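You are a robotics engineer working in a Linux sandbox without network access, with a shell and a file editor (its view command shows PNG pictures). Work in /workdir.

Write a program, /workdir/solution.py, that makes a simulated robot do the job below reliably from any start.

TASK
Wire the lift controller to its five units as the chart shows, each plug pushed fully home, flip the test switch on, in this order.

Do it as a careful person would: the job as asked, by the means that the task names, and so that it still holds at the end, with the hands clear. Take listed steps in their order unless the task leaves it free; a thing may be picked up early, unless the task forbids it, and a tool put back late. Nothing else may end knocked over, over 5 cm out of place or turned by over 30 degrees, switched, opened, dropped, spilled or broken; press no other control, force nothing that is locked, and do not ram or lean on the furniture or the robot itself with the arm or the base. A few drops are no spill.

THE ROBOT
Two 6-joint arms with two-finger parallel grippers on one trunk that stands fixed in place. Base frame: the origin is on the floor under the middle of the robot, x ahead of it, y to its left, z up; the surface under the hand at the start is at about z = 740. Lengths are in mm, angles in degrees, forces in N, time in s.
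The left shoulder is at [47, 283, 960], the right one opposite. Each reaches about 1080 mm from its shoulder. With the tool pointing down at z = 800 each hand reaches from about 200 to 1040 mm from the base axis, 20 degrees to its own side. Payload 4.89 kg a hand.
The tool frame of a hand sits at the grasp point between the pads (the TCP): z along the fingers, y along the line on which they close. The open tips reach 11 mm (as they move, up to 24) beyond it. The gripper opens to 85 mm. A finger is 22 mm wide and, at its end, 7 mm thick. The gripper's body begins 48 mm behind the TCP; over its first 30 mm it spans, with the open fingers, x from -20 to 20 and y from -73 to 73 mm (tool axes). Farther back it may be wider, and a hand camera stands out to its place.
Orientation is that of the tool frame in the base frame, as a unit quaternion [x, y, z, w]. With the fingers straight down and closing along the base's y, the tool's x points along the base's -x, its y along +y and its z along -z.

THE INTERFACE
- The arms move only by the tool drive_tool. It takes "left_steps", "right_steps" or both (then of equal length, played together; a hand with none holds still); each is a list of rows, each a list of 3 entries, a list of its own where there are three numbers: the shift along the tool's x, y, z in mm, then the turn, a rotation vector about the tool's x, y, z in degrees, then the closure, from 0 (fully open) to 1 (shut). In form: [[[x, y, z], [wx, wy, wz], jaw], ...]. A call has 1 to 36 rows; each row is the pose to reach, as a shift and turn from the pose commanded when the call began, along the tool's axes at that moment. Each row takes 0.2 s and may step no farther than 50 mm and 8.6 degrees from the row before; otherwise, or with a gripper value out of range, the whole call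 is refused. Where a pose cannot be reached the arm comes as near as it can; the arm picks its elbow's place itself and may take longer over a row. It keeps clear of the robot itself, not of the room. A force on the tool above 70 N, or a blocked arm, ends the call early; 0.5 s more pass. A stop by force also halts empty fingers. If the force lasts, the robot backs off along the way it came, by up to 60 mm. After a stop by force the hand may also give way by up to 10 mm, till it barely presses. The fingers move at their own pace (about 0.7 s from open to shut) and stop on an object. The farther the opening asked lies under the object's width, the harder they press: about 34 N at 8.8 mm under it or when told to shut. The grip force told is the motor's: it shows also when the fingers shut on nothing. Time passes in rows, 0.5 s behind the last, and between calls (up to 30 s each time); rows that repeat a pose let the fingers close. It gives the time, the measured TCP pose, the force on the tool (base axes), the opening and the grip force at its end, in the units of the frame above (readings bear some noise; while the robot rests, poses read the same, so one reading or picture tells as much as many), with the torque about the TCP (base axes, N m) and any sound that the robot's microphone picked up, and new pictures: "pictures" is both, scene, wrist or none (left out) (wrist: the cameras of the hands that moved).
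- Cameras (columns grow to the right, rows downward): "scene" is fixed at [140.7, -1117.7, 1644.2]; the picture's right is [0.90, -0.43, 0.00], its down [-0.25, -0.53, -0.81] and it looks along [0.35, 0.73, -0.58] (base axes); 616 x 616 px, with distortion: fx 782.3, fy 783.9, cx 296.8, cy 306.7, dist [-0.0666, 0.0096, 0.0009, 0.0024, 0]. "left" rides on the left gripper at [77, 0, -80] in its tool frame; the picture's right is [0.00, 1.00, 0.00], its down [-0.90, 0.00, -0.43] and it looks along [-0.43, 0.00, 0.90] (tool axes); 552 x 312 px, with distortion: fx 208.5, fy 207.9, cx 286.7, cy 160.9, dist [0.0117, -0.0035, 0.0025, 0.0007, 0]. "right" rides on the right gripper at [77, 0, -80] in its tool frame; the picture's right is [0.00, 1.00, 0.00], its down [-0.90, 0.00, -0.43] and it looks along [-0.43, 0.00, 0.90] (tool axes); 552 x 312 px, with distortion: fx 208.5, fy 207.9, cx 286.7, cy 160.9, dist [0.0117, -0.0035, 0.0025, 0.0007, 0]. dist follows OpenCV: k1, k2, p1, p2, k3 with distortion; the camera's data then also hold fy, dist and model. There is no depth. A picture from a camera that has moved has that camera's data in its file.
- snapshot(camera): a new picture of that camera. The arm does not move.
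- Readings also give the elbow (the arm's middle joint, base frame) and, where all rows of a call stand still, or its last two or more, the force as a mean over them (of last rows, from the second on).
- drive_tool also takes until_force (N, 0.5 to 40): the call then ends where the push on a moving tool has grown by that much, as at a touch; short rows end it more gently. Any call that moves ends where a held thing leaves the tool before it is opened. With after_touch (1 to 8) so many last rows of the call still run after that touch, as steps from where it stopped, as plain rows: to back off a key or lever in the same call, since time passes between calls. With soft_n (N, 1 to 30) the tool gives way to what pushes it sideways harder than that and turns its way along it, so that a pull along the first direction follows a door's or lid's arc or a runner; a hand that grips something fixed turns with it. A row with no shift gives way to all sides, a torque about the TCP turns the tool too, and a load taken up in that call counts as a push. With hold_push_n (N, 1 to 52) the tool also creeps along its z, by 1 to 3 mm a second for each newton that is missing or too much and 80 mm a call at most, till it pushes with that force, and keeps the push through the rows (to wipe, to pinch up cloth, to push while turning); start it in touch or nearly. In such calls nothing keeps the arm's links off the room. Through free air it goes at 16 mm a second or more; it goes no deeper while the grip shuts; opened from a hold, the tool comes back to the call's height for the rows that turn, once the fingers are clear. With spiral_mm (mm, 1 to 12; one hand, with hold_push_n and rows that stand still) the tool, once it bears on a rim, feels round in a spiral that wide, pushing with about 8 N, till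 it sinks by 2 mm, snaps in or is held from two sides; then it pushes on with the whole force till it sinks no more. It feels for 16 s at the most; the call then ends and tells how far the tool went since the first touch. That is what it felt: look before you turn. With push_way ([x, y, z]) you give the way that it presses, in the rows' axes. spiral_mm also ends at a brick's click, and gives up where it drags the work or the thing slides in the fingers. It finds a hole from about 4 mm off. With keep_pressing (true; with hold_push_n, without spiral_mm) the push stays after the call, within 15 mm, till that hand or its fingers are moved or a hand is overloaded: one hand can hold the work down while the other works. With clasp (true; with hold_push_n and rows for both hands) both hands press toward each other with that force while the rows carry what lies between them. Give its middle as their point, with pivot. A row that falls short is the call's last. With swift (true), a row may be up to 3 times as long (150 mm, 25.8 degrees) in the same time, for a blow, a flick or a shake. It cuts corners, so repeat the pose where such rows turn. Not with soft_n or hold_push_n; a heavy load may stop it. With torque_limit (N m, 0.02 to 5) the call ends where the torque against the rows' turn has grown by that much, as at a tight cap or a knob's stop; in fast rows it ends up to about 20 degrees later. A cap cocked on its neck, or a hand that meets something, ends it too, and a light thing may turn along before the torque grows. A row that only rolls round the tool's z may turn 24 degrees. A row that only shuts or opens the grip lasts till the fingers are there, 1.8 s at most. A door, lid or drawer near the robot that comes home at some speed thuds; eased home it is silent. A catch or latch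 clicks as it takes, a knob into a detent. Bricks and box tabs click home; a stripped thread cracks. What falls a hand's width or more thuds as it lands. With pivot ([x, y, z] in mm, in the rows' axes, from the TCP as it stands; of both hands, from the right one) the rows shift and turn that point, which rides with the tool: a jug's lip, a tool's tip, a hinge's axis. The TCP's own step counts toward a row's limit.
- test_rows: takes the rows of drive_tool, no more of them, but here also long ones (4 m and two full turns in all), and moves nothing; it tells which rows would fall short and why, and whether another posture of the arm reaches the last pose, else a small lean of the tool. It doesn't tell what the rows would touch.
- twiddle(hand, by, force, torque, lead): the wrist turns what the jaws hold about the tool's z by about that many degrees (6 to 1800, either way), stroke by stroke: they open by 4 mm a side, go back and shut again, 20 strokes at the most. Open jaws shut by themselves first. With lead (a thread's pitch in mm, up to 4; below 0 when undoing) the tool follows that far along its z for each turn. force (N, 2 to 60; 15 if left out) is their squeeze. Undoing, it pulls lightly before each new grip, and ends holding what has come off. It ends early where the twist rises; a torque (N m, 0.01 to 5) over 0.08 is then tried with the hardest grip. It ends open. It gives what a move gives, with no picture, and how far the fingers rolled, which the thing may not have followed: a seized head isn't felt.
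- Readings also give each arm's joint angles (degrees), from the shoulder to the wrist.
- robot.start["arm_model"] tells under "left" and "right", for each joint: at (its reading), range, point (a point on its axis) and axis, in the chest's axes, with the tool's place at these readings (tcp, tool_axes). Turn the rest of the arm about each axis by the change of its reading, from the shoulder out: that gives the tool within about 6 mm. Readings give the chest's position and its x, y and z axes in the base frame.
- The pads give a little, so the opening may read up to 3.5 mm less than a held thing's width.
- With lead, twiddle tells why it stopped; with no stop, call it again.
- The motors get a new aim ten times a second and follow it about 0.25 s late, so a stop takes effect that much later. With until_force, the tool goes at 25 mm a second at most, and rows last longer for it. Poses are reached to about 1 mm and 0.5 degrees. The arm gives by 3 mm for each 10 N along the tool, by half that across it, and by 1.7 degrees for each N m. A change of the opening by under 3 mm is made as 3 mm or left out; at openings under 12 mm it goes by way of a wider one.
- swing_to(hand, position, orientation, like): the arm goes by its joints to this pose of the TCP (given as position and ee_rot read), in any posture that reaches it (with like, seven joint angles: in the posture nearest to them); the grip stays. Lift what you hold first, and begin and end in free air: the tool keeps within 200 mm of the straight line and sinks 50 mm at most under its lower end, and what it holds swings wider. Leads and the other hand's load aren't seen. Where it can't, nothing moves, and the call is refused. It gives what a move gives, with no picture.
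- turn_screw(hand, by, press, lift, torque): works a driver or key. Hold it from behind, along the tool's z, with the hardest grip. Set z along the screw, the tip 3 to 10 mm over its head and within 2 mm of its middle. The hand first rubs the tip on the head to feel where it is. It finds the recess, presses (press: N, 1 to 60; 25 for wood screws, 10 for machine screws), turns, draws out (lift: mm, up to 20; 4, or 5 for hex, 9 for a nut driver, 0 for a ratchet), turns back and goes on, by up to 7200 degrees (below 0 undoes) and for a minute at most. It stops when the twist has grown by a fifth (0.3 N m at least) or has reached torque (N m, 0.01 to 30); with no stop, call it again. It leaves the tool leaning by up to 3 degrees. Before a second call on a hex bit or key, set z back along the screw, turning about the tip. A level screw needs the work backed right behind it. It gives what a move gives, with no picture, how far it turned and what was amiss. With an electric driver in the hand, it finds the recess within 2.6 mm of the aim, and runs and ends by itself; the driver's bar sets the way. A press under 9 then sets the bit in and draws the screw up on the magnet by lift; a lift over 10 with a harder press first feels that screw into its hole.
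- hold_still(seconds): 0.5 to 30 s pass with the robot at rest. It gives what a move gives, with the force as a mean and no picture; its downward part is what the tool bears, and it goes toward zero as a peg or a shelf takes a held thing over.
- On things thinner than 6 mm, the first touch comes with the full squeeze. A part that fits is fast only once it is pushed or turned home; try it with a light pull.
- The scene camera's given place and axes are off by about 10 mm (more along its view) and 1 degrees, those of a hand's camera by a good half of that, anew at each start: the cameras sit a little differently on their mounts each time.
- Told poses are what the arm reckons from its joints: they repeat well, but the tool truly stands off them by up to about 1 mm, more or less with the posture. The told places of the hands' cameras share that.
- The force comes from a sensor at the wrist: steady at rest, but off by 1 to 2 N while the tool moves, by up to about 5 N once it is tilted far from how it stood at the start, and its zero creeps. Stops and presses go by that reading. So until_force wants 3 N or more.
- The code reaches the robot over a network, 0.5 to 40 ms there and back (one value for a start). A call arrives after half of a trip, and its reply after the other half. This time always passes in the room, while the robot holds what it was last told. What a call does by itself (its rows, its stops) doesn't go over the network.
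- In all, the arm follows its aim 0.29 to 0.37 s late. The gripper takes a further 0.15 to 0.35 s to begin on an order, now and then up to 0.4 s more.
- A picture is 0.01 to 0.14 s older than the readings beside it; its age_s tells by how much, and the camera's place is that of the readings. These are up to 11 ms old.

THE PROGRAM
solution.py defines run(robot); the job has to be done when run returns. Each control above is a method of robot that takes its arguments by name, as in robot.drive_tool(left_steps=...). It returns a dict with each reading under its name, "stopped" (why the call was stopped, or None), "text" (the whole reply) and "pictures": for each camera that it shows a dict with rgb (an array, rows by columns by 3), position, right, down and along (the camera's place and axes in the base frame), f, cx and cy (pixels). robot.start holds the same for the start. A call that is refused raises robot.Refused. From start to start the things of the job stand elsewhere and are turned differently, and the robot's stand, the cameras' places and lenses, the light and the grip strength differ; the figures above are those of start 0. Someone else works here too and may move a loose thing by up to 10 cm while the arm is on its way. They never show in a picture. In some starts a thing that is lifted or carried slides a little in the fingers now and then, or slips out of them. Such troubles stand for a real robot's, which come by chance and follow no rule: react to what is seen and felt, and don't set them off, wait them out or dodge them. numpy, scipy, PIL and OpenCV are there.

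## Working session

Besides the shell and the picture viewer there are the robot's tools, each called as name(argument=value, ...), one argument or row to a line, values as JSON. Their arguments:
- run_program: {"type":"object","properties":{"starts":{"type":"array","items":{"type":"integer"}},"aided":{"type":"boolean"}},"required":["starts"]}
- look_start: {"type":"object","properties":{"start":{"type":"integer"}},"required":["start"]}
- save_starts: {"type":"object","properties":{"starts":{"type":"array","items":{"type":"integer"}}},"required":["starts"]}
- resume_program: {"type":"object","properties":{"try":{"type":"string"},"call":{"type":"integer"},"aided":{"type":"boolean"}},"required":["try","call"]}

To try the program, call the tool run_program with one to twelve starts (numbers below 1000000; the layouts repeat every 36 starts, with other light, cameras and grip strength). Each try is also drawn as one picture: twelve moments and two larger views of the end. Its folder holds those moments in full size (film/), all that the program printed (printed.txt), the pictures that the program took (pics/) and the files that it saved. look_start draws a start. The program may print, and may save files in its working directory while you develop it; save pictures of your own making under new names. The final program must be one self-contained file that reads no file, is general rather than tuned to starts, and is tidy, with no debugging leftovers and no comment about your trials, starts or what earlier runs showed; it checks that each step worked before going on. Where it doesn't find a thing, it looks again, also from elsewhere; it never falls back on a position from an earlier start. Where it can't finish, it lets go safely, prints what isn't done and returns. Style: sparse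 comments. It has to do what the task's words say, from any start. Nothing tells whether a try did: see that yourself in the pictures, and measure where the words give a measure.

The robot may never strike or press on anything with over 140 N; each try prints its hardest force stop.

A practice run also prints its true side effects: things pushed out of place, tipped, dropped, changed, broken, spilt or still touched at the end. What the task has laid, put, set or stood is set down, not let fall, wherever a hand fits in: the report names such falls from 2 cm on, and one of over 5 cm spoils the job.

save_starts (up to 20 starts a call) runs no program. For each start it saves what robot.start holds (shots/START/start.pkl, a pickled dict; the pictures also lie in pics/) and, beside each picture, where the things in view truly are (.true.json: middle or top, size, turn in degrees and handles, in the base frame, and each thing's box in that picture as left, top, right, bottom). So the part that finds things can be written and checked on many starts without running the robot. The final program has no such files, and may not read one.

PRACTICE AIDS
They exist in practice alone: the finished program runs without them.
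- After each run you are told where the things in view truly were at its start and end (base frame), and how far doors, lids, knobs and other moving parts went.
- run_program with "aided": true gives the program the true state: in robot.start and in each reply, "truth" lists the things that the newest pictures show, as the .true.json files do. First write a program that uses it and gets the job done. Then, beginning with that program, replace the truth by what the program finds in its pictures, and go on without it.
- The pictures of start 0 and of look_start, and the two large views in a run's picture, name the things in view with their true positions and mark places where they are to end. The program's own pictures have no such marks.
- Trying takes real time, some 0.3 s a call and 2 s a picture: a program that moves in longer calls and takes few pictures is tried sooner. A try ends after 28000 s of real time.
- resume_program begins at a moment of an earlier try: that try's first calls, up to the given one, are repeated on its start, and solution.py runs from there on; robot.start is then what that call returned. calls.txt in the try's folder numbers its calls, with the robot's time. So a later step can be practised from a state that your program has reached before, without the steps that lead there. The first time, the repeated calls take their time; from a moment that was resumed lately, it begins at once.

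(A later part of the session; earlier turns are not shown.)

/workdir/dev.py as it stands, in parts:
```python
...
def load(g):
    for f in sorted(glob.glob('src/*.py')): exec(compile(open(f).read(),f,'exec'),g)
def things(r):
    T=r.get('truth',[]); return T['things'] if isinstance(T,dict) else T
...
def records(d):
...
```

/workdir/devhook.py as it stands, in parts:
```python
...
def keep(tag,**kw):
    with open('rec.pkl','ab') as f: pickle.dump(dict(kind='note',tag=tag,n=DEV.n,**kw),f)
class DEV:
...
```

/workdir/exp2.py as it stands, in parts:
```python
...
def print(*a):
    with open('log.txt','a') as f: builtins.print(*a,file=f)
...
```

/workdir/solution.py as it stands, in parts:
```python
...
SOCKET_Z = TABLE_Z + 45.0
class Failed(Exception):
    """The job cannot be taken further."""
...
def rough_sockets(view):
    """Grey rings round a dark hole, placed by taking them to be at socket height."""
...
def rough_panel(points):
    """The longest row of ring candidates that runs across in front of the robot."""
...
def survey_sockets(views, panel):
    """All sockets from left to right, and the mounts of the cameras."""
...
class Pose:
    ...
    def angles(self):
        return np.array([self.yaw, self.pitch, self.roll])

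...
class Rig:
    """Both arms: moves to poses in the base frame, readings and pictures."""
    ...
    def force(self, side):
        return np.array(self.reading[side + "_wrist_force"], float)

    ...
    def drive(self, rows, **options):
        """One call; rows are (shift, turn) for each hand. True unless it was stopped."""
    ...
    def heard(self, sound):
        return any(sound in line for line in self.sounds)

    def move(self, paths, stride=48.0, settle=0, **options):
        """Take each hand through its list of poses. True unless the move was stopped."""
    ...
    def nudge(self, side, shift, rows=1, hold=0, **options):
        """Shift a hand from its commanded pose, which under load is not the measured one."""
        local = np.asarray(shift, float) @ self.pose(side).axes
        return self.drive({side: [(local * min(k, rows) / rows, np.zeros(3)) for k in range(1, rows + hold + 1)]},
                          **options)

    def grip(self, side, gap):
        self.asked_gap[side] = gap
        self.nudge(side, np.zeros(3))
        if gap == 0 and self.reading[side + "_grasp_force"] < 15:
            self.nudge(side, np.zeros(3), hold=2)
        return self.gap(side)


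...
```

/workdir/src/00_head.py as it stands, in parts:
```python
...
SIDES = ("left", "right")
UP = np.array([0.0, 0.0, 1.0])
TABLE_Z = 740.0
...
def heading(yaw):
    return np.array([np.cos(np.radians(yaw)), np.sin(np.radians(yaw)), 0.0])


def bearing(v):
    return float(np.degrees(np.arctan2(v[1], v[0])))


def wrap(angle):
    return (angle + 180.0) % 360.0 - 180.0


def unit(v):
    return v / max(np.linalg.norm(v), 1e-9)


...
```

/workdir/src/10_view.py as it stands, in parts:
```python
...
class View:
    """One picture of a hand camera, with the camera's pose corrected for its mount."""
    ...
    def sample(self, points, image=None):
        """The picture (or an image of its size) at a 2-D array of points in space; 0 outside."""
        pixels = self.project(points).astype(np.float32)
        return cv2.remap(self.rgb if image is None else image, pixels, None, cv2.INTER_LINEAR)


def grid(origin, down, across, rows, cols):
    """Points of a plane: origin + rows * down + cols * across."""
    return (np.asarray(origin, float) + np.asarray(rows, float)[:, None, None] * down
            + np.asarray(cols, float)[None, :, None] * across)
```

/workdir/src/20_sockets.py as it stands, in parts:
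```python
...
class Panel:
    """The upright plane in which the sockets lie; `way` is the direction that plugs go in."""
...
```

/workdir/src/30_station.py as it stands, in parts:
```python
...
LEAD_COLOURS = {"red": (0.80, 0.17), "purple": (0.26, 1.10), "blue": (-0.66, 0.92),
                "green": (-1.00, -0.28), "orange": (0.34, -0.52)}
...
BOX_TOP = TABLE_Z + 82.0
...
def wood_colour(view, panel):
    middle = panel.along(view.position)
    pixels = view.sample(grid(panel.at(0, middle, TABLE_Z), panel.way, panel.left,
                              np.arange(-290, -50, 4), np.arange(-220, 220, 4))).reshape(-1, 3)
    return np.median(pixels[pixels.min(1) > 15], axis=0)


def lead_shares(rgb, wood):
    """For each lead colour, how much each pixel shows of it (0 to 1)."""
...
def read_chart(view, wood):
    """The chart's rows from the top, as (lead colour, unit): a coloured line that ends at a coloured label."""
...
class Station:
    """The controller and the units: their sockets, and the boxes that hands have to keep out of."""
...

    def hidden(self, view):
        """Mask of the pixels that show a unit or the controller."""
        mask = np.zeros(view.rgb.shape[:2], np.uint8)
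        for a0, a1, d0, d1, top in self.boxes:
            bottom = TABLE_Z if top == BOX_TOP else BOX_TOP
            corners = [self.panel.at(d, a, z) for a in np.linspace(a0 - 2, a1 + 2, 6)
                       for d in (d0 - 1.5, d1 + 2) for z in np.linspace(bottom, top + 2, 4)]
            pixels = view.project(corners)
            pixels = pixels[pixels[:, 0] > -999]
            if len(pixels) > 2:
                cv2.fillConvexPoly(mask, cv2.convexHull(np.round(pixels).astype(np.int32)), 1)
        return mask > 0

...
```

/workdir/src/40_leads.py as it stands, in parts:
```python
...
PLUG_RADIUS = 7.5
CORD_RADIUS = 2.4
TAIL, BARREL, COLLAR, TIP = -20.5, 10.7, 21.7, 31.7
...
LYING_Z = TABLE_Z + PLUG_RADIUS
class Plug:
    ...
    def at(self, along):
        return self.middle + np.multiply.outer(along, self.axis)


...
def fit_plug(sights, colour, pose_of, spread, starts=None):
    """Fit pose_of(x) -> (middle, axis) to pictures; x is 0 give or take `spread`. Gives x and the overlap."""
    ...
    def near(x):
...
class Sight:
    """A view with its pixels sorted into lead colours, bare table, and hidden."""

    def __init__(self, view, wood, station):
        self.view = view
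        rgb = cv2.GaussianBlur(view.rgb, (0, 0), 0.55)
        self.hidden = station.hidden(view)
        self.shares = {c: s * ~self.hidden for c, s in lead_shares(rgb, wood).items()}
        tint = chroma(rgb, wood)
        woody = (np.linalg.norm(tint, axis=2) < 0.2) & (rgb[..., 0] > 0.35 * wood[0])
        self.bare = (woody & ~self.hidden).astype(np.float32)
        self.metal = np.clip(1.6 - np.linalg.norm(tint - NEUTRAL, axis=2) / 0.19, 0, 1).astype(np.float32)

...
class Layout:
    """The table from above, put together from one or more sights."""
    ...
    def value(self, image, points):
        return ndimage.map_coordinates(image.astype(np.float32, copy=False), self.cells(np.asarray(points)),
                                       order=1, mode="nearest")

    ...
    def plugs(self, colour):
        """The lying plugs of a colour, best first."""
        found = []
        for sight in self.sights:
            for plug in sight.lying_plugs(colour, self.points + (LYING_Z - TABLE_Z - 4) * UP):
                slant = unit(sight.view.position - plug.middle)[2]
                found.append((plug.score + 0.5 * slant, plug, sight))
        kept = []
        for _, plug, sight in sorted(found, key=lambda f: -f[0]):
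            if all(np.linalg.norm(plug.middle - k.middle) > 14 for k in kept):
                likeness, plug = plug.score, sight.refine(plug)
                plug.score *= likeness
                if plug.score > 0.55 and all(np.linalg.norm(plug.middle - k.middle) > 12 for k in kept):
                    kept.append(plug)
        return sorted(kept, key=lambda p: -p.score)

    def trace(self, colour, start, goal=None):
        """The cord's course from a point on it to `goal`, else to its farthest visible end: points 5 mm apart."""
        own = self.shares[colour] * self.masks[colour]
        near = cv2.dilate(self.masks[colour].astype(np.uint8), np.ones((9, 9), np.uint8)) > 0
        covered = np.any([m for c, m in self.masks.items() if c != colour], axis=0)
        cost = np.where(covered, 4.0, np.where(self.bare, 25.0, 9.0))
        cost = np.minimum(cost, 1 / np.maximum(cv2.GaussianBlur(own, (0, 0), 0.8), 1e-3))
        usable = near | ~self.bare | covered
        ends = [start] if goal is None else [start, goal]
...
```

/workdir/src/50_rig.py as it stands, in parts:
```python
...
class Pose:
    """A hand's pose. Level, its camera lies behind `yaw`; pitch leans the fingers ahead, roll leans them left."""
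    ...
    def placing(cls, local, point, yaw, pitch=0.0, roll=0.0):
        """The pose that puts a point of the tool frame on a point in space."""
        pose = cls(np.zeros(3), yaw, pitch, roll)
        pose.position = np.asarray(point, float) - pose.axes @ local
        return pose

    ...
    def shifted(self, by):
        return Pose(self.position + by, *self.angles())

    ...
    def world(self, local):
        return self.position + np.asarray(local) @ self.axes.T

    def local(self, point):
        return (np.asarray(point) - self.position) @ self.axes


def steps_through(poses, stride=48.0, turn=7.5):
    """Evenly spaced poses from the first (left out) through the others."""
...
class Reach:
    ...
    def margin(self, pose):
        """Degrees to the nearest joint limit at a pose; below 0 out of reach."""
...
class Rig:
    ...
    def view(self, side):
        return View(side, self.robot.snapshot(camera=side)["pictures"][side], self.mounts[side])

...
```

View /workdir/tmp/a.png

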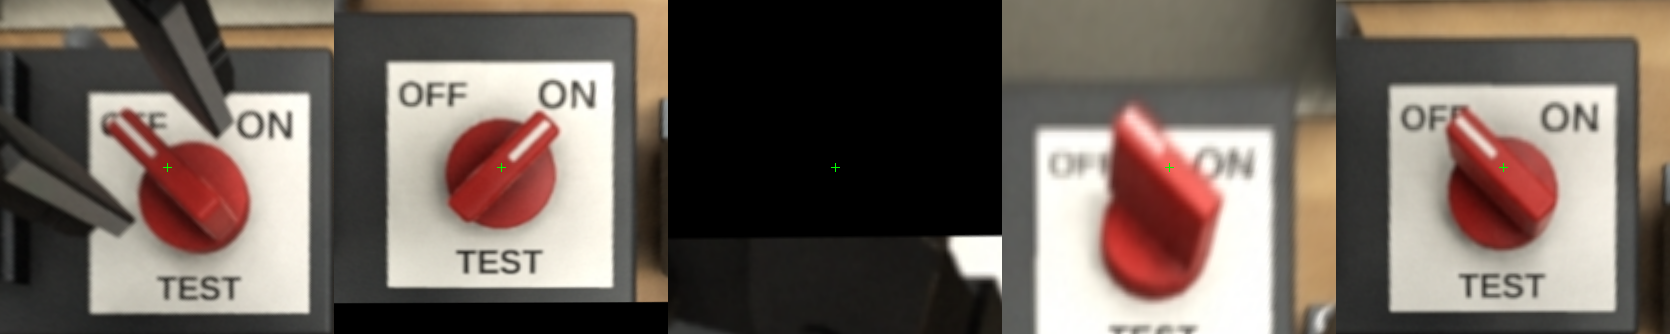

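```bash
cd /workdir && cat > src/60_plan.py <<'EOF'
# ---------------------------------------------------------------- planning grasps and moves

FINGER_TIP = 24.0
CORD_LENGTH = 540.0
WORK_PITCH = 13.0
WORK_GAP = 28.0


def hand_outline(gap):
    """Points on the skin of a hand, in its tool frame; the first twelve ring its fingertips."""
    half = gap / 2
    sections = np.array([(-200, 45, 45), (-98, 38, 42), (-80, 20, 66 + gap / 12), (-70, 20, 66 + gap / 12),
                         (-22, 20, half + 31), (-15, 11, half + 14), (FINGER_TIP - 6, 11, half + 13),
                         (FINGER_TIP, 11, half + 7)])
    ring = np.array([(x, y) for x in (-1, 1) for y in (-1, -0.5, 0, 0.5, 1)] + [(0, -1), (0, 1)])
    levels = [FINGER_TIP, FINGER_TIP - 6, 0, -15, -22, -32, -42, -52, -62, -70, -80, -98, -125, -160, -200]
    points = [(*(ring * [np.interp(z, sections[:, 0], sections[:, k]) for k in (1, 2)]).T, np.full(len(ring), z))
              for z in levels]
    housings = [(x, y, z) for x in (-55, 65, 100) for y in (-21, 21) for z in (-80, -120)]
    return np.vstack([np.array(p).T for p in points] + [housings])


def on_table(point, yaw, pitch, roll, gap, spare=0.8):
    """The pose with the fingers round a point and their tips just off the table."""
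    pose = Pose(point, yaw, pitch, roll)
    sink = pose.world(hand_outline(gap)[:12])[:, 2].min() - TABLE_Z - spare
    return pose.shifted(pose.axes[:, 2] * sink / -pose.axes[2, 2])


def beyond(value, low, high):
    return np.maximum(np.maximum(low - value, value - high), 0)


class Socket:
    def __init__(self, name, colour, point):
        self.name, self.colour, self.point = name, colour, point
        self.filled = False
        self.failures = 0


class Hold:
    """Where a plug sits in a hand: its middle in the tool frame, and the hand's pitch that levels it."""

    def __init__(self, middle, pitch):
        self.middle, self.pitch = np.array([middle[0], 0.0, middle[2]]), float(pitch)
        self.axis = np.array([-np.cos(np.radians(pitch)), 0.0, np.sin(np.radians(pitch))])

    def pose(self, middle, yaw):
        return Pose.placing(self.middle, middle, yaw, self.pitch)

    def bite(self):
        """How far the fingertips reach past the plug's axis."""
        return FINGER_TIP - self.middle[2]


class Grasp:
    """A way to take a plug or a cord; `firm` if it is good enough to plug in with."""

    def __init__(self, side, pose, gap, cost, firm=False, goal=None):
        self.side, self.pose, self.gap, self.cost, self.firm, self.goal = side, pose, gap, cost, firm, goal


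class Planner:
    """Chooses grasps, places and routes that keep clear of the units and of the seated plugs."""

    def __init__(self, rig, station, sockets):
        self.rig, self.station, self.panel, self.sockets = rig, station, station.panel, sockets
        self.chance = np.random.default_rng(0)

    def seated_boxes(self):
        return [(self.panel.along(s.point) - 9, self.panel.along(s.point) + 9, TAIL - COLLAR - 8, 0,
                 s.point[2] + PLUG_RADIUS) for s in self.sockets if s.filled]

    def clearance(self, pose, outline):
        return float(self.station.clearance(pose.world(outline), self.seated_boxes()).min())

    def yaw(self, axis):
        return self.panel.yaw + wrap(bearing(axis) - self.panel.yaw)

    def arm_cost(self, side, poses):
        """Infinite out of reach; else it grows as the hand crosses to the other side."""
        if min(self.rig.reach[side].margin(p.shifted(lift * UP)) for p in poses for lift in (0, 60)) < 6:
            return np.inf
        return float(np.mean([p.position[1] for p in poses])) * (-1 if side == "left" else 1) / 600

    def home_pose(self, socket, pitch=WORK_PITCH):
        """The hand's pose round a seated plug, taken a little too deep."""
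        return Pose.placing([0, 0, FINGER_TIP - 5], socket.point - (COLLAR - 8) * self.panel.way, self.panel.yaw, pitch)

    def anchor(self, colour):
        """The socket that holds one end of a lead, if any does."""
        return next((s.point for s in self.sockets if s.colour == colour and s.filled), None)

    def clutter(self, layout, plug, others):
        """How much of a plug's barrel other leads cover, and what lies where the fingertips would land."""
        across = np.cross(UP, plug.axis)
        sight = max(layout.sights, key=lambda s: unit(s.view.position - plug.middle)[2])
        foreign = np.max([s for c, s in sight.shares.items() if c != plug.colour], axis=0)
        top = grid(plug.middle + PLUG_RADIUS * UP, plug.axis, across, np.arange(-13, 11, 2), (-2, 2))
        covered = (sight.view.sample(top, foreign) > 0.3).mean()
        landing = grid(plug.middle, plug.axis, across, np.arange(-14, 11, 4), (-21, -17, -13, 13, 17, 21))
        cords = (layout.room(plug.colour, landing) < 2.0).mean()
        bodies = [o.at(np.arange(-BARREL, TIP, 4)) for o in others if np.linalg.norm(o.middle - plug.middle) > 8]
        gaps = [np.linalg.norm((b[:, None, None] - landing)[..., :2], axis=-1).min() for b in bodies]
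        return covered, cords, min(gaps, default=99.0) - PLUG_RADIUS

    def plug_grasp(self, layout, plug, socket, others, sides=SIDES):
        """The best way to take a lying plug, or None."""
        covered, cords, plug_room = self.clutter(layout, plug, others)
        dbg("  clutter", plug.colour, plug.middle, covered, cords, plug_room)  # DEV
        if covered > 0.1 or plug_room < -2:
            return None
        base = 2.5 * min(cords, 0.3) + (0.6 if plug_room < 3 else 0)
        yaw, options = self.yaw(plug.axis), []
        for pitch, roll, gap in itertools.product((WORK_PITCH, 19, 4), (0, 5, -5, 10, -10, 14, -14, 18, -18), (WORK_GAP, 22)):
            pose = on_table(plug.at(-2.0), yaw, pitch, roll, gap)
            bite = FINGER_TIP - pose.local(plug.at(-2.0))[2]
            firm = bite > 1.9 and pitch >= WORK_PITCH
            cost = base + abs(roll) / 25 + abs(pitch - WORK_PITCH) / 20 + (0 if firm else 1.2)
            cost += 0.15 * (gap < WORK_GAP) * (1 if cords == 0 and plug_room > 3 else -1)
            if bite > 0.7:
                options.append((cost, pose, gap, firm))
        best = None
        for cost, pose, gap, firm in sorted(options, key=lambda o: o[0]):
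            if best and best.cost < cost - 0.5:
                break
            room = self.clearance(pose, hand_outline(gap))
            if room < 2:
                continue
            cost += max(7 - room, 0) / 12
            for side in sides:
                total = cost + self.arm_cost(side, [pose, self.home_pose(socket, pose.pitch)] if firm else [pose])
                whole = firm and np.isfinite(total)
                if firm and not whole:
                    total = cost + 1.5 + self.arm_cost(side, [pose])
                if total < (best.cost if best else np.inf):
                    best = Grasp(side, pose, gap, total, whole)
        return best

    def spot_cost(self, layout, colour, middles, axes):
        """How bad places are for a plug to be picked up from."""
        depth, along = self.panel.depth(middles), self.panel.along(middles) - self.station.middle
        cost = beyond(depth, -245, -115) / 20 + beyond(along, -400, 380) / 40
        cost += beyond(axes @ self.panel.way, -0.4, 1) * 2
        body = middles[:, None] + np.array([-25, -8, 8, 25])[:, None] * axes[:, None]
        cost += np.clip(28 - layout.room(colour, body), 0, None).max(1) / 9
        cost += 1 - layout.value(layout.bare | layout.masks[colour], body).mean(1)
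        anchor = self.anchor(colour)
        if anchor is not None:
            cost += beyond(np.linalg.norm(middles - anchor, axis=1), 0, CORD_LENGTH - 70) / 15
        return cost + self.doubt(colour) * self.chance.random(len(cost))

    def doubt(self, colour):
        """Failures make the choices vary, so that a bad one is not repeated."""
        return min(0.3 * sum(s.failures for s in self.sockets if s.colour == colour), 2.0)

    def clear_spot(self, layout, colour, side, hold, near, yaw):
        """The hand's pose for laying a held plug down."""
        yaw = self.panel.yaw + np.clip(yaw - self.panel.yaw, -80, 80)
        spots = grid(self.panel.at(0, self.panel.along(near), LYING_Z + 1), self.panel.way, self.panel.left,
                     np.arange(-250, -95, 10), np.arange(-200, 201, 10)).reshape(-1, 3)
        cost = self.spot_cost(layout, colour, spots, np.tile(heading(yaw), (len(spots), 1)))
        cost += np.linalg.norm(spots - near, axis=1) / 120 + np.maximum(np.abs(spots[:, 1]) - abs(near[1]), 0) / 300
        poses = [hold.pose(spots[k], yaw) for k in np.argsort(cost)[:60]]
        return next((p for p in poses if np.isfinite(self.arm_cost(side, [p]))), poses[0])

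    def cord_grasps(self, layout, colour, path, plugs):
        """Places along a cord where the fingers can close on it alone: (index, pose, cost)."""
        outline, anchor = hand_outline(20), self.anchor(colour)
        for k in range(4, len(path) - 3, 2):
            point, tangent = path[k] * [1, 1, 0] + (TABLE_Z + CORD_RADIUS) * UP, unit(path[k - 3] - path[k + 3])
            patch = grid(point, tangent, np.cross(UP, tangent), (-11, 0, 11), (-14, -7, 0, 7, 14))
            room = layout.room(colour, patch).min()
            if (room < 3 or layout.value(layout.shares[colour], path[k - 2:k + 3]).min() < 0.25
                    or any(np.linalg.norm(p.at(np.array([-15.0, 20.0])) - point, axis=1).min() < 28 for p in plugs)
                    or anchor is not None and np.linalg.norm(point - anchor) < 150):
                continue
            yaw = self.yaw(tangent if tangent @ self.panel.way > -0.2 else -tangent)
            for roll in (0, 7, -7):
                pose = on_table(point, yaw, 0, roll, 20, spare=0.0)
                if self.clearance(pose, outline) > 3:
                    yield k, pose, abs(roll) / 12 + max(10 - room, 0) / 10 + k / 30
                    break

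    def tow(self, layout, colour, path, plugs, sides=SIDES):
        """A pull on the cord that brings the plug at the start of `path` out into the open, or None."""
        shifts = np.array([r * heading(a) for r in (50, 80, 120, 160, 210) for a in range(0, 360, 15)])
        anchor, options = self.anchor(colour), []
        for k, pose, base in self.cord_grasps(layout, colour, path, plugs):
            goals, length = path[k] + shifts, 5.0 * k
            pull = goals - path[0]
            span = np.linalg.norm(pull, axis=1)
            axes = -pull / np.maximum(span, 1)[:, None]
            tails = goals + axes * length
            cost = base + self.spot_cost(layout, colour, tails - TAIL * axes, axes) + beyond(span - length, 40, 999) / 5
            cost += np.linalg.norm(shifts, axis=1) / 200 + beyond(self.panel.depth(goals), -270, -95) / 5
            cost += beyond(self.panel.along(goals) - self.station.middle, -470, 450) / 10
            rest = np.linalg.norm(goals - (path[-1] if anchor is None else anchor), axis=1) - (CORD_LENGTH - length)
            cost += np.maximum(rest, 0) / 100 if anchor is None else np.maximum(rest + 30, 0) / 5
            best = int(np.argmin(cost))
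            turn = np.clip(wrap(bearing(axes[best]) - bearing(path[0] - path[k])), -70, 70)
            goal = on_table(goals[best], self.panel.yaw + np.clip(pose.yaw + turn - self.panel.yaw, -130, 130), 0, 0, 20, 1.5)
            options.append((cost[best], pose, goal))
        for cost, pose, goal in sorted(options, key=lambda o: o[0]):
            side = min(sides, key=lambda s: self.arm_cost(s, [pose, goal]))
            if np.isfinite(self.arm_cost(side, [pose, goal])) and self.clearance(goal, hand_outline(20)) > 3:
                return Grasp(side, pose, 20, cost, goal=goal)
        return None

    def route(self, start, goal, gap, floor):
        """Poses that lead up, across and down: no lower than `floor`, and as low as the units allow."""
        outline = hand_outline(gap)
        for height in np.arange(floor, TABLE_Z + 320, 15):
            ends = [p.shifted(max(height - p.position[2], 0) * UP) for p in (start, goal)]
            if all(self.clearance(p, outline) > 10 for p in ends[:1] + steps_through(ends, 20, 10)):
                break
        return [p for p, q in zip(ends, (start, goal)) if p.position[2] > q.position[2] + 1] + [goal]


EOF
cat > src/45_knob.py <<'EOF'
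def find_pointer(view, wood, panel, near):
    """Pivot and bearing of the test switch, from the white line on its red bar; None if it does not show."""
    step = 0.5
    points = grid(near, panel.way, panel.left, np.arange(-50, 50, step), np.arange(-50, 50, step))
    red = view.sample(points, lead_shares(view.rgb, wood)["red"])
    ahead, left = np.mgrid[-48:49, -48:49] * step
    best = (0.55, None)
    for angle in range(-180, 180, 3):
        c, s = np.cos(np.radians(angle)), np.sin(np.radians(angle))
        out, off = ahead * c + left * s, np.abs(left * c - ahead * s)
        line = (np.abs(out - 12) < 6.5) & (off < 1.0)
        zones = [(np.abs(out - 12) < 6.5) & (np.abs(off - 3.5) < 0.6), (np.abs(out + 6) < 9) & (off < 3),
                 (np.abs(out - 21.3) < 0.7) & (off < 3)]
        kernel = sum(z / z.sum() for z in zones) / len(zones) - line / line.sum()
        score = cv2.filter2D(red, -1, kernel.astype(np.float32), borderType=cv2.BORDER_CONSTANT)
        cell = np.unravel_index(np.argmax(score), score.shape)
        if score[cell] > best[0]:
            best = (score[cell], (points[cell], float(angle)))
    dbg("pointer", best)  # DEV
    return best[1]


EOF
cat > t10.py <<'EOF'
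from dev import *
load(globals())
dbg=print
for d in sorted(glob.glob('runs/007*')):
    L=pickle.load(open(d+'/log.pkl','rb')); S,M=pickle.load(open(d+'/cal.pkl','rb'))
    def V(k,s): return View(s,L[k]['pictures'][s],M[s])
    P=Panel(S); wood={s:wood_colour(V(7,s),P) for s in SIDES}
    sw=[t for t in things(L[0]) if t['name']=='test switch'][0]['centre']; print(d,sw)
    for k in (9,8,7):
        t=time.time(); find_pointer(V(k,'right'),wood['right'],P,np.array([sw[0]+7,sw[1]-5,847.])); 
    if d.endswith('start0'):
        R=[r for r in records('runs/008_start0') if r['kind']=='call' and r['name']=='snapshot']
        for r in R[2:4]: find_pointer(View('right',r['reply']['pictures']['right'],M['right']),wood['right'],P,np.array([sw[0]+7,sw[1]-5,847.]))
print(time.time()-t)
EOF
python3 t10.py
```

```text
runs/007_start0 [815.0, -125.0, 833.0]
pointer (np.float32(0.7500812), (array([ 814.5, -127. ,  847. ]), 48.0))
pointer (0.55, None)
pointer (0.55, None)
pointer (np.float32(0.7446553), (array([ 814.5, -126. ,  847. ]), 48.0))
pointer (np.float32(0.8123066), (array([ 814. , -123.5,  847. ]), -48.0))
runs/007_start11 [915.0, 25.0, 833.0]
pointer (0.55, None)
pointer (0.55, None)
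pointer (0.55, None)
runs/007_start24 [815.0, -75.0, 833.0]
pointer (np.float32(0.725293), (array([814.5 , -76.49, 847.  ]), 51.0))
pointer (0.55, None)
pointer (0.55, None)
runs/007_start29 [815.0, 25.0, 833.0]
pointer (np.float32(0.72520196), (array([814.51,  24.02, 847.  ]), 48.0))
pointer (0.55, None)
pointer (0.55, None)
runs/007_start31 [865.0, -125.0, 833.0]
pointer (np.float32(0.75981903), (array([ 865.5 , -127.01,  847.  ]), 48.0))
pointer (0.55, None)
pointer (0.55, None)
runs/007_start51 [865.0, -125.0, 833.0]
pointer (np.float32(0.7845157), (array([ 864.99, -126.02,  847.  ]), 48.0))
pointer (0.55, None)
pointer (0.55, None)
0.26723694801330566
```

```bash
cd /workdir && cat > src/70_job.py <<'EOF'
# ---------------------------------------------------------------- the job

TRAVEL_Z = TABLE_Z + 115.0
CARRY_Z = SOCKET_Z + 52.0
PUSH = 24.0


class Job:
    def __init__(self, robot):
        self.rig = Rig(robot)
        self.sockets, self.switched = [], False
        self.station = self.panel = self.planner = self.wood = self.layout = None
        self.lying = []

    # ---- getting to know the bench

    def look_from(self, poses):
        self.rig.move({s: [p] for s, p in poses.items()}, settle=1)
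        return [self.rig.view(s) for s in poses]

    def find_row(self):
        """Rough places of the sockets."""
        for x, y in ((600, 0), (540, 0), (600, 130), (600, -130)):
            views = self.look_from({"left": Pose([x, y + 220, TABLE_Z + 140], 0, 40),
                                    "right": Pose([x, y - 250, TABLE_Z + 140], 0, 40)})
            row = rough_panel(np.vstack([rough_sockets(v) for v in views]))
            if row is not None and np.ptp(row[:, 1]) > 500:
                return row
        raise Failed("the row of sockets was not found")

    def find_station(self):
        row, views = self.find_row(), []
        for shift in (0, 45, -45):
            panel = Panel(row)
            middle = (panel.along(row).min() + panel.along(row).max()) / 2 + shift
            for depth, along, height, yaw, pitch in ((-110, 275, 110, -45, 25), (-68, 265, 85, 0, 10),
                                                     (-68, 75, 85, 0, 10), (-110, 95, 110, 45, 25)):
                views += self.look_from({s: Pose(panel.at(depth, middle + along - back, TABLE_Z + height),
                                                 panel.yaw + yaw, pitch) for s, back in zip(SIDES, (0, 370))})
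            points, mounts = survey_sockets(views, panel)
            dbg("sockets", points)  # DEV
            if len(points) == 10:
                self.rig.mounts, self.panel = mounts, Panel(points)
                above = self.look_from(self.survey_poses(self.panel.along(points).mean()))
                self.wood = {v.side: wood_colour(v, self.panel) for v in above}
                self.station = Station(points, views, self.wood)
                self.panel = self.station.panel
                if self.station.units:
                    return
        raise Failed("the controller and its five units were not made out")

    def find_wiring(self):
        for side, depth, along, height, pitch in (("right", -25, -40, 270, 62), ("right", -45, -90, 290, 58),
                                                  ("right", -25, 10, 260, 66), ("left", -45, -10, 290, 60),
                                                  ("right", -90, -40, 300, 62)):
            self.make_way(side, [self.station.middle + along])
            pose = Pose(self.panel.at(depth, self.station.middle + along, TABLE_Z + height), self.panel.yaw, pitch)
            chart = read_chart(self.look_from({side: pose})[0], self.wood[side])
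            dbg("chart", chart)  # DEV
            if chart:
                for number, (colour, name) in enumerate(chart):
                    self.sockets += [Socket(f"port {number + 1}", colour, self.station.ports[number]),
                                     Socket(name, colour, self.station.units[name])]
                self.planner = Planner(self.rig, self.station, self.sockets)
                keep("setup", points=[s.point for s in self.sockets], mounts=self.rig.mounts, wood=self.wood, station=vars(self.station)["boxes"])  # DEV
                return
        raise Failed("the chart could not be read")

    # ---- moving and looking

    def survey_poses(self, middle, depth=-145):
        return {s: Pose(self.panel.at(depth, middle + offset, TABLE_Z + 274), self.panel.yaw, -5)
                for s, offset in zip(SIDES, (220, -220))}

    def make_way(self, side, alongs):
        """Take the other hand well clear of the places along the row where this one will work."""
        other, sign = ("right", -1) if side == "left" else ("left", 1)
        edge = max(sign * a for a in alongs) + 340
        if sign * self.panel.along(self.rig.pose(other).position) < edge:
            self.rig.move({other: [Pose(self.panel.at(-230, sign * max(edge, 250), TABLE_Z + 290), self.panel.yaw)]})

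    def travel(self, side, goal, floor=TRAVEL_Z, **options):
        route = self.planner.route(self.rig.pose(side), goal, self.rig.gap(side), floor)
        return self.rig.move({side: route}, **options)

    def sight(self, side):
        return Sight(self.rig.view(side), self.wood[side], self.station, self.planner.seated_boxes())

    def survey(self, shift=0.0, depth=-145):
        poses = self.survey_poses(self.station.middle + shift, depth)
        for side in sorted(SIDES, key=lambda s: self.rig.pose(s).position[2]):
            if np.linalg.norm(self.rig.pose(side).position - poses[side].position) > 5:
                self.rig.asked_gap[side] = WORK_GAP
                self.travel(side, poses[side], settle=1)
        middle = self.station.middle
        self.layout = Layout([self.sight(s) for s in SIDES], self.panel, (-400, 140), (middle - 680, middle + 680))
        self.lying = []
        for colour in LEAD_COLOURS:
            loose = len(self.open_sockets(colour))
            self.lying += self.layout.plugs(colour)[:loose] if loose else []
        dbg("survey", *[f"\n      {p.colour} {p.middle} {bearing(p.axis):.0f} s={p.score:.2f}" for p in self.lying])  # DEV
        keep("survey", lying=[vars(p) for p in self.lying], filled=[s.filled for s in self.sockets])  # DEV

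    def close_up(self, side, point):
        depth, along = self.panel.depth(point), self.panel.along(point)
        return Layout([self.sight(side)], self.panel, (depth - 120, depth + 120), (along - 120, along + 120))

    def open_sockets(self, colour):
        """The sockets that a lead still has to go into, from left to right."""
        return sorted((s for s in self.sockets if s.colour == colour and not s.filled),
                      key=lambda s: -self.panel.along(s.point))

    # ---- choosing what to do next

    def loose_ends(self, colour):
        """For each open socket of a lead: (socket, its plug or None, a point at that end, a point at the other)."""
        sockets, layout = self.open_sockets(colour), self.layout
        ends = [(p, p.at(TAIL)) for p in self.lying if p.colour == colour]
        anchor = self.planner.anchor(colour)
        root = None if anchor is None else anchor - 50 * self.panel.way
        if len(ends) < len(sockets) and not layout.masks[colour].any():
            return []
        while len(ends) < len(sockets):
            start = ends[0][1] if ends else root if root is not None else layout.longest_piece(colour)
            ends.append((None, layout.trace(colour, start)[-1]))
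        ends.sort(key=lambda e: -self.panel.along(e[1]))
        return [(s, plug, point, ends[1 - k][1] if root is None else root)
                for k, (s, (plug, point)) in enumerate(zip(sockets, ends))]

    def choose(self):
        """Ends near the units come first, before seated plugs and their cords get in their way."""
        ends = [e for c in LEAD_COLOURS if self.open_sockets(c) for e in self.loose_ends(c)]
        options = []
        for socket, plug, point, far in ends:
            grasp = plug and self.planner.plug_grasp(self.layout, plug, socket, self.lying)
            cost = -self.panel.depth(point) / 110 + 0.6 * socket.failures
            cost += grasp.cost if grasp else 1.5 if self.panel.depth(point) > -70 else 3.0
            cost -= 0.7 * (len(self.open_sockets(socket.colour)) == 1)
            if grasp and grasp.firm:
                ahead = [e[2] - socket.point for e in ends if e[0] is not socket]
                cost += 1.5 * sum(abs(v @ self.panel.left) < 70 and v @ self.panel.way > -130 for v in ahead)
            options.append((cost, socket, plug, grasp, point, far))
            dbg("  option", socket.name, socket.colour, cost, grasp and (grasp.side, grasp.firm, round(grasp.cost, 2), grasp.pose.angles(), grasp.gap))  # DEV
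        for _, socket, plug, grasp, point, far in sorted(options, key=lambda o: o[0]):
            if not grasp or socket.failures % 3 == 2:
                path = self.layout.trace(socket.colour, point, far)
                grasp = self.planner.tow(self.layout, socket.colour, path, self.lying) or grasp
            if grasp:
                return socket, plug, grasp
        return None

    # ---- handling

    def lower(self, side, pose):
        """Go down to a pose by feel; gives how far above it something stopped the hand."""
        if not (self.rig.move({side: [pose.shifted(8 * UP)]}, stride=5, until_force=5)
                and self.rig.move({side: [pose]}, stride=2, until_force=4)):
            self.rig.move({side: [pose.shifted(max(self.rig.pose(side).position[2] - pose.position[2] + 0.5, 0) * UP)]})
        return self.rig.pose(side).position[2] - pose.position[2]

    def let_go(self, side, gap=WORK_GAP):
        self.rig.grip(side, gap)
        self.rig.move({side: [self.rig.pose(side).shifted(48 * UP)]}, stride=16, settle=1)

    def hover(self, grasp):
        self.rig.asked_gap[grasp.side] = grasp.gap
        self.travel(grasp.side, grasp.pose.shifted(45 * UP), settle=1)

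    def tow(self, colour, grasp):
        """Pull a lead by its cord."""
        side, pose = grasp.side, grasp.pose
        self.make_way(side, self.panel.along([pose.position, grasp.goal.position]))
        self.hover(grasp)
        spot = pose.world([0, 0, FINGER_TIP - CORD_RADIUS])
        offsets = np.arange(-10, 10.1, 0.5)
        strip = grid(spot, heading(pose.yaw), heading(pose.yaw + 90), np.arange(-10, 11, 2), offsets)
        sight = self.sight(side)
        profile = ndimage.uniform_filter1d(sight.view.sample(strip, sight.shares[colour]).mean(0), 9)
        dbg("tow", colour, pose.position, pose.angles(), "->", grasp.goal.position, grasp.goal.angles(), profile.max(), offsets[np.argmax(profile)])  # DEV
        if profile.max() < 0.3:
            return False
        pose = pose.shifted(np.clip(offsets[np.argmax(profile)], -3, 3) * heading(pose.yaw + 90))
        if self.lower(side, pose) > 2.5 or not 2 < self.rig.grip(side, 0) < 8:
            dbg("  no cord", self.rig.gap(side))  # DEV
            self.let_go(side, grasp.gap)
            return False
        pulled = self.rig.move({side: [pose.shifted(12 * UP), grasp.goal.shifted(20 * UP)]}, until_force=8)
        here = self.rig.pose(side)
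        self.lower(side, here.shifted((grasp.goal.position[2] - here.position[2]) * UP))
        self.let_go(side, grasp.gap)
        return pulled

    def take(self, socket, plug, grasp):
        """Look closely, close the fingers on a plug and give its Hold, or None."""
        side = grasp.side
        for _ in range(3):
            self.hover(grasp)
            layout = self.close_up(side, plug.middle)
            near = sorted(layout.plugs(plug.colour), key=lambda p: np.linalg.norm(p.middle - plug.middle))
            dbg("close-up", [(p.middle, round(bearing(p.axis)), round(p.score, 2)) for p in near])  # DEV
            if not near or np.linalg.norm(near[0].middle - plug.middle) > 25:
                return None, grasp
            others = [p for p in self.lying if p.colour != plug.colour]
            plug, before = near[0], grasp.pose
            keep("closeup", plug=vars(plug))  # DEV
            grasp = self.planner.plug_grasp(layout, plug, socket, others, (side,))
            if grasp is None:
                return None, None
            if np.linalg.norm(grasp.pose.position - before.position) < 12 and abs(grasp.pose.yaw - before.yaw) < 15:
                break
        self.rig.asked_gap[side] = grasp.gap
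        self.rig.move({side: [grasp.pose.shifted(30 * UP)]}, stride=16, settle=2)
        short = self.lower(side, grasp.pose)
        pose = self.rig.pose(side)
        hold = Hold(pose.local(plug.middle), pose.pitch)
        dbg("lowered", short, hold.middle, hold.bite(), pose.angles())  # DEV
        if short < 7:
            self.rig.grip(side, 0)
        dbg("gripped", self.rig.gap(side), self.rig.reading[side + "_grasp_force"])  # DEV
        if not self.holding(side):
            self.let_go(side, grasp.gap)
            return None, grasp
        return hold, grasp

    def holding(self, side):
        return 2 * PLUG_RADIUS - 2.5 < self.rig.gap(side) < 2 * PLUG_RADIUS + 1.2

    def inspect(self, side, colour, hold):
        """The plug's place in the fingers as the hand's camera sees it, or None."""
        pose = self.rig.pose(side)

        def hold_of(x):
            return Hold(hold.middle + x[0] * hold.axis + x[1] * np.cross(hold.axis, [0, 1, 0]), hold.pitch + x[2])

        def pose_of(x):
            return pose.world(hold_of(x).middle), pose.axes @ hold_of(x).axis

        x, overlap = fit_plug([self.sight(side)], colour, pose_of, (4, 1.5, 5),
                              [(s, 0, t) for s in range(-12, 13, 3) for t in (-24, -12, 0, 12, 24)])
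        dbg("inspect", x, overlap)  # DEV
        keep("inspect", side=side, colour=colour, prior=vars(hold), hold=vars(hold_of(x)), pose=vars(pose))  # DEV
        return hold_of(x) if overlap > 0.5 else None

    def carry(self, side, goal):
        """Bring a held plug to a pose, out of the units' way; stops if its cord pulls."""
        here = self.rig.pose(side)
        out = here.shifted(max(CARRY_Z - here.position[2], 0) * UP
                           - beyond(self.panel.depth(here.position), -999, -105) * self.panel.way)
        first = [here.shifted(15 * UP)] if here.position[2] < SOCKET_Z else []
        route = first + [out] + self.planner.route(out, goal, 2 * PLUG_RADIUS, CARRY_Z)
        arrived = self.rig.move({side: route}, stride=20, settle=1, until_force=7)
        dbg("carried", arrived, self.rig.gap(side), self.rig.force(side))  # DEV
        return arrived and self.holding(side)

    def lay_down(self, side, colour, hold):
        if self.holding(side):
            here = self.rig.pose(side)
            pose = self.planner.clear_spot(self.layout, colour, side, hold, here.world(hold.middle), here.yaw)
            dbg("lay down", pose.position, pose.angles())  # DEV
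            self.carry(side, pose.shifted(25 * UP))
            here = self.rig.pose(side)
            self.lower(side, here.shifted((pose.position[2] - here.position[2]) * UP))
        self.let_go(side)

    def push_in(self, side, socket, hold):
        """Feel the pin into its socket and push it home; True once it has snapped in."""
        way, yaw = self.panel.way, self.panel.yaw
        front = hold.pose(socket.point - (TIP + 5) * way, yaw)
        self.rig.move({side: [front.shifted(-22 * way + 30 * UP), front.shifted(-10 * way), front]},
                      stride=12, settle=1, until_force=7)
        self.rig.sounds.clear()
        self.rig.nudge(side, np.zeros(3), hold=2, hold_push_n=PUSH, spiral_mm=5,
                       push_way=[float(v) for v in way @ self.rig.pose(side).axes])
        miss = self.rig.pose(side).world(hold.middle) - (socket.point - COLLAR * way)
        dbg("pushed", socket.name, miss, self.rig.force(side), self.rig.gap(side))  # DEV
        return self.rig.heard("snap")

    def plug_in(self, socket, plug, grasp):
        side, colour = grasp.side, socket.colour
        self.make_way(side, self.panel.along([plug.middle, socket.point]))
        hold, grasp = self.take(socket, plug, grasp)
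        if hold is None:
            return False
        if not grasp.firm or hold.bite() < 1.5:
            self.lay_down(side, colour, hold)
            return True
        for _ in range(2):
            stand = socket.point - 115 * self.panel.way + (CARRY_Z - SOCKET_Z - 15) * UP
            if not self.carry(side, hold.pose(stand, self.panel.yaw)):
                break
            seen = self.inspect(side, colour, hold)
            if seen is None:
                break
            hold = seen
            if self.planner.clearance(hold.pose(socket.point - (COLLAR - 2) * self.panel.way, self.panel.yaw), hand_outline(WORK_GAP)) < 1:
                break
            if self.push_in(side, socket, hold):
                self.let_go(side)
                socket.filled = self.looks_seated(self.sight(side), socket)
                return socket.filled
            self.rig.move({side: [self.rig.pose(side).shifted(-30 * self.panel.way)]}, stride=8)
        self.lay_down(side, colour, hold)
        return False

    def looks_seated(self, sight, socket):
        """Whether the coloured barrel of a plug ends where it does when the plug is home."""
        view, way = sight.view, self.panel.way
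        toward = view.position - socket.point
        toward = unit(toward - way * (toward @ way))
        depths = np.arange(-BARREL - COLLAR + 3, -3, 0.25)
        strip = grid(socket.point + PLUG_RADIUS * toward, way, np.cross(way, toward), depths, (-2, 0, 2))
        profile = view.sample(strip, lead_shares(view.rgb, self.wood[view.side])[socket.colour]).mean(1)
        edge = depths[0] + 0.25 * profile.sum() / max(np.percentile(profile, 80), 0.5)
        dbg("seated?", socket.name, edge - (BARREL - COLLAR))  # DEV
        return abs(edge - (BARREL - COLLAR)) < 2.5

    def wire(self):
        for _ in range(45):
            if all(s.filled for s in self.sockets):
                return
            self.survey()
            choice = self.choose()
            if choice is None:
                raise Failed("no plug can be reached")
            socket, plug, grasp = choice
            dbg("=== doing", socket.name, socket.colour, grasp.side, "tow" if grasp.goal else "plug")  # DEV
            done = self.tow(socket.colour, grasp) if grasp.goal else self.plug_in(socket, plug, grasp)
            socket.failures += not done or not socket.filled
        raise Failed("too many tries")

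    # ---- the test switch

    def switch_on(self):
        pivot = self.panel.at(50, self.station.middle - 75, BOX_TOP + 25)
        off, on = self.panel.yaw + 45, self.panel.yaw - 45
        side = min(SIDES, key=lambda s: self.planner.arm_cost(s, [Pose(pivot, off), Pose(pivot, on)]))
        self.make_way(side, [self.panel.along(pivot)])
        self.rig.asked_gap[side], angle = 32, off
        for height in (35, 35, 50, 28, 60):
            self.travel(side, Pose(pivot + height * UP, angle), settle=1)
            found = find_pointer(self.rig.view(side), self.wood[side], self.panel, pivot)
            if found is None:
                continue
            pivot, angle = found[0], self.panel.yaw + found[1]
            if abs(angle - on) < 15:
                self.switched = True
                return
            self.rig.move({side: [Pose(pivot + 25 * UP, angle)]})
            self.lower(side, Pose(pivot + 8 * UP, angle))
            if 6 < self.rig.grip(side, 0) < 16:
                turns = np.linspace(0, angle - on + 3, 13)[1:]
                self.rig.drive({side: [(np.zeros(3), [0, 0, t]) for t in turns]}, torque_limit=0.6)
                dbg("turned", self.rig.pose(side).angles(), self.rig.reading[side + "_torque"])  # DEV
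                angle = on
            self.let_go(side, 32)
        raise Failed("the test switch was not seen to be on")

    def stand_clear(self):
        poses = self.survey_poses(self.station.middle, -200)
        for side in sorted(SIDES, key=lambda s: self.rig.pose(s).position[2]):
            self.travel(side, poses[side])


def run(robot):
    robot = DEV(robot)  # DEV
    job = Job(robot)
    try:
        job.find_station()
        job.find_wiring()
        job.wire()
        job.switch_on()
    except Failed as error:
        print("Not finished:", error)
    job.stand_clear()
    dbg("END", [s.name for s in job.sockets if not s.filled], job.switched)  # DEV
    for s in SIDES: job.rig.view(s)  # DEV
EOF
python3 - <<'EOF'
import re
p='src/30_station.py'; s=open(p).read()
s=s.replace('''    def hidden(self, view):
        """Mask of the pixels that show a unit or the controller."""
        mask = np.zeros(view.rgb.shape[:2], np.uint8)
        for a0, a1, d0, d1, top in self.boxes:
            bottom = TABLE_Z if top == BOX_TOP else BOX_TOP
''','''    def hidden(self, view, plugs=()):
        """Mask of the pixels that show a unit, the controller or a seated plug."""
        mask = np.zeros(view.rgb.shape[:2], np.uint8)
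        for a0, a1, d0, d1, top in self.boxes + list(plugs):
            bottom = TABLE_Z if top == BOX_TOP else BOX_TOP if top > BOX_TOP else top - 14
''')
open(p,'w').write(s)
p='src/40_leads.py'; s=open(p).read()
s=s.replace("def __init__(self, view, wood, station):","def __init__(self, view, wood, station, seated=()):").replace("station.hidden(view)","station.hidden(view, seated)")
s=s.replace('''    def trace(self, colour''','''    def longest_piece(self, colour):
        """A point on the largest visible piece of a lead."""
        labels, _ = ndimage.label(self.masks[colour], np.ones((3, 3)))
        return self.points[labels == np.argmax(np.bincount(labels.ravel())[1:]) + 1][0]

    def trace(self, colour''')
s=s.replace("plug.score > 0.55 and","plug.score > 0.68 and")
open(p,'w').write(s)
EOF
cat > build.py <<'EOF'
import glob, sys, re
src=''.join(open(f).read() for f in sorted(glob.glob('src/*.py')))
if 'final' in sys.argv:
    src=''.join(l for l in src.splitlines(True) if not l.rstrip().endswith('# DEV'))
else:
    src+='\n\n'+open('devhook.py').read()
compile(src,'solution.py','exec'); open('solution.py','w').write(src); print(len(src.splitlines()),'lines')
EOF
python3 build.py
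```

```text
1428 lines
```

run_program(
  starts=[2],
  aided=true,
)

```text
start 2: the program crashed; ended at 34 s after 39 calls; force stops 0; side effects: none; picture: runs/009_start2/film.png
truly, at the start (base frame, mm): red lead middle [531.0, 118.0, 743.0]; red plug middle [530.0, 412.0, 747.0], turned 6.0 degrees; red plug middle [531.0, -176.0, 747.0], turned 3.0 degrees; blue lead middle [572.0, -46.0, 743.0]; blue plug middle [577.0, 248.0, 747.0], turned 8.0 degrees; blue plug middle [566.0, -340.0, 747.0], turned 1.0 degrees; green lead middle [622.0, 71.0, 743.0]; green plug middle [589.0, 363.0, 747.0], turned 58.0 degrees; green plug middle [653.0, -221.0, 747.0], turned 81.0 degrees; orange lead middle [687.0, 78.0, 743.0]; orange plug middle [687.0, -215.0, 747.0], turned 82.0 degrees; orange plug middle [685.0, 372.0, 747.0], turned 2.0 degrees; purple lead middle [760.0, -4.0, 743.0]; purple plug middle [746.0, -297.0, 747.0], turned 79.0 degrees; purple plug middle [773.0, 290.0, 747.0], turned 0.0 degrees; test switch middle [865.0, -25.0, 833.0], turned to 0.0 degrees (shut 0.0, open 90.0)
truly, at the end (base frame, mm): red lead middle [531.0, 118.0, 743.0]; red plug middle [530.0, 412.0, 747.0], turned 6.0 degrees; red plug middle [531.0, -176.0, 747.0], turned 3.0 degrees; blue lead middle [572.0, -46.0, 743.0]; blue plug middle [577.0, 248.0, 747.0], turned 8.0 degrees; blue plug middle [566.0, -340.0, 747.0], turned 1.0 degrees; green lead middle [622.0, 71.0, 743.0]; green plug middle [589.0, 363.0, 747.0], turned 58.0 degrees; green plug middle [653.0, -221.0, 747.0], turned 81.0 degrees; orange lead middle [687.0, 78.0, 743.0]; orange plug middle [687.0, -215.0, 747.0], turned 82.0 degrees; orange plug middle [685.0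, 372.0, 747.0], turned 2.0 degrees; purple lead middle [760.0, -4.0, 743.0]; purple plug middle [746.0, -297.0, 747.0], turned 79.0 degrees; purple plug middle [773.0, 290.0, 747.0], turned 0.0 degrees; test switch middle [865.0, -25.0, 833.0], turned to 0.0 degrees (shut 0.0, open 90.0)
truly, parts that move: test switch turns from 0 (shut) to 90 (open) degrees: 0 at the start, 0 to 0 on the way, 0 at the end
Not finished: the controller and its five units were not made out
Traceback (most recent call last):
  File "solution.py", line 1400, in run
    job.stand_clear()
    ~~~~~~~~~~~~~~~^^
  File "solution.py", line 1385, in stand_clear
    poses = self.survey_poses(self.station.middle, -200)
                              ^^^^^^^^^^^^^^^^^^^
AttributeError: 'NoneType' object has no attribute 'middle'
```

```bash
cd /workdir && cat runs/009_start2/log.txt | cut -c1-200 | head -60; cat runs/009_start2/calls.txt | head -20; cat t2.py
```

```text
[5 12s] sockets []
[9 23s] sockets []
[13 34s] sockets []
1 2.2 s drive_tool
2 2.2 s snapshot
3 2.2 s snapshot
4 5.2 s drive_tool
5 5.2 s snapshot
6 5.3 s snapshot
7 7.6 s drive_tool
8 7.7 s snapshot
9 7.7 s snapshot
10 9.6 s drive_tool
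11 9.6 s snapshot
12 9.7 s snapshot
13 12.0 s drive_tool
14 12.1 s snapshot
15 12.1 s snapshot
16 16.0 s drive_tool
17 16.0 s snapshot
18 16.1 s snapshot
19 18.4 s drive_tool
20 18.4 s snapshot
from dev import *
load(globals())
img=np.full((700,900,3),255,np.uint8)
def lc(p,w):
    p=(np.asarray(p,float)+6)/(w+6); l=np.log(p); return np.stack([l[...,0]-l[...,1], l[...,2]-l[...,1]],-1)
def dot(q,c):
    for a,b in q.reshape(-1,2): cv2.circle(img,(int(450+a*200),int(450-b*200)),1,c,-1)
COL={'red':(0,0,255),'blue':(255,0,0),'green':(0,160,0),'orange':(0,140,255),'purple':(200,0,160)}
for d in sorted(glob.glob('runs/007*')):
    L=pickle.load(open(d+'/log.pkl','rb')); S,M=pickle.load(open(d+'/cal.pkl','rb'))
    for k in (3,4,6,7):
      for s in SIDES:
        v=View(s,L[k]['pictures'][s],M[s]); X=S[0,0]
        W=v.sample(grid([X,0,740],[1,0,0],[0,1,0],np.arange(-300,-70,7),v.position[1]+np.arange(-250,250,7))).reshape(-1,3); W=W[W.min(1)>0]
        w=np.median(W,0)
        out=''
        for t in things(L[k]):
            if 'plug' in t['name']:
                c=np.array(t['centre']); lead=[u for u in things(L[k]) if u['name']==t['name'].replace('plug','lead')]
                if not lead: continue
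                C=np.array(lead[0]['corners']); e=C[np.argmin(np.linalg.norm(C-c,axis=1))]
                if np.linalg.norm(e-c)>27: continue
                h=unit(c-e); px=v.project(c)
                if not(10<px[0]<540 and 10<px[1]<195): continue
                p=v.sample(grid(c,h,np.cross(UP,h),np.arange(-13,-2,2),np.arange(-5,5.1,2.5)))
                dot(lc(p,w),COL[t['name'].split()[0]]); out+=f" {t['name'][:3]}{np.median(p.reshape(-1,3),0).round().astype(int)}"
        dot(lc(W[::10],w),(120,120,120))
        if k==7: print(d[-7:],k,s,w.round(),out)
for k in range(-2,3): cv2.line(img,(450+k*200,0),(450+k*200,700),(200,200,200)); cv2.line(img,(0,450+k*200),(900,450+k*200),(200,200,200))
cv2.imwrite('tmp/a.png',img)
W=[]
for f in glob.glob('shots/*/start.pkl'):
    r=pickle.load(open(f,'rb'))
    for s in SIDES:
        v=View(s,r['pictures'][s]); w=v.sample(grid([600,0,740],[1,0,0],[0,1,0],np.arange(0,150,7),v.position[1]+np.arange(-200,200,7))).reshape(-1,3); W.append(np.median(w,0))
W=np.array(W); print(W.min(0),W.max(0),np.median(W,0)); l=np.log(W); print((l[:,0]-l[:,1]).std(),(l[:,2]-l[:,1]).std(), np.ptp(l[:,0]-l[:,1]),np.ptp(l[:,2]-l[:,1]))
```

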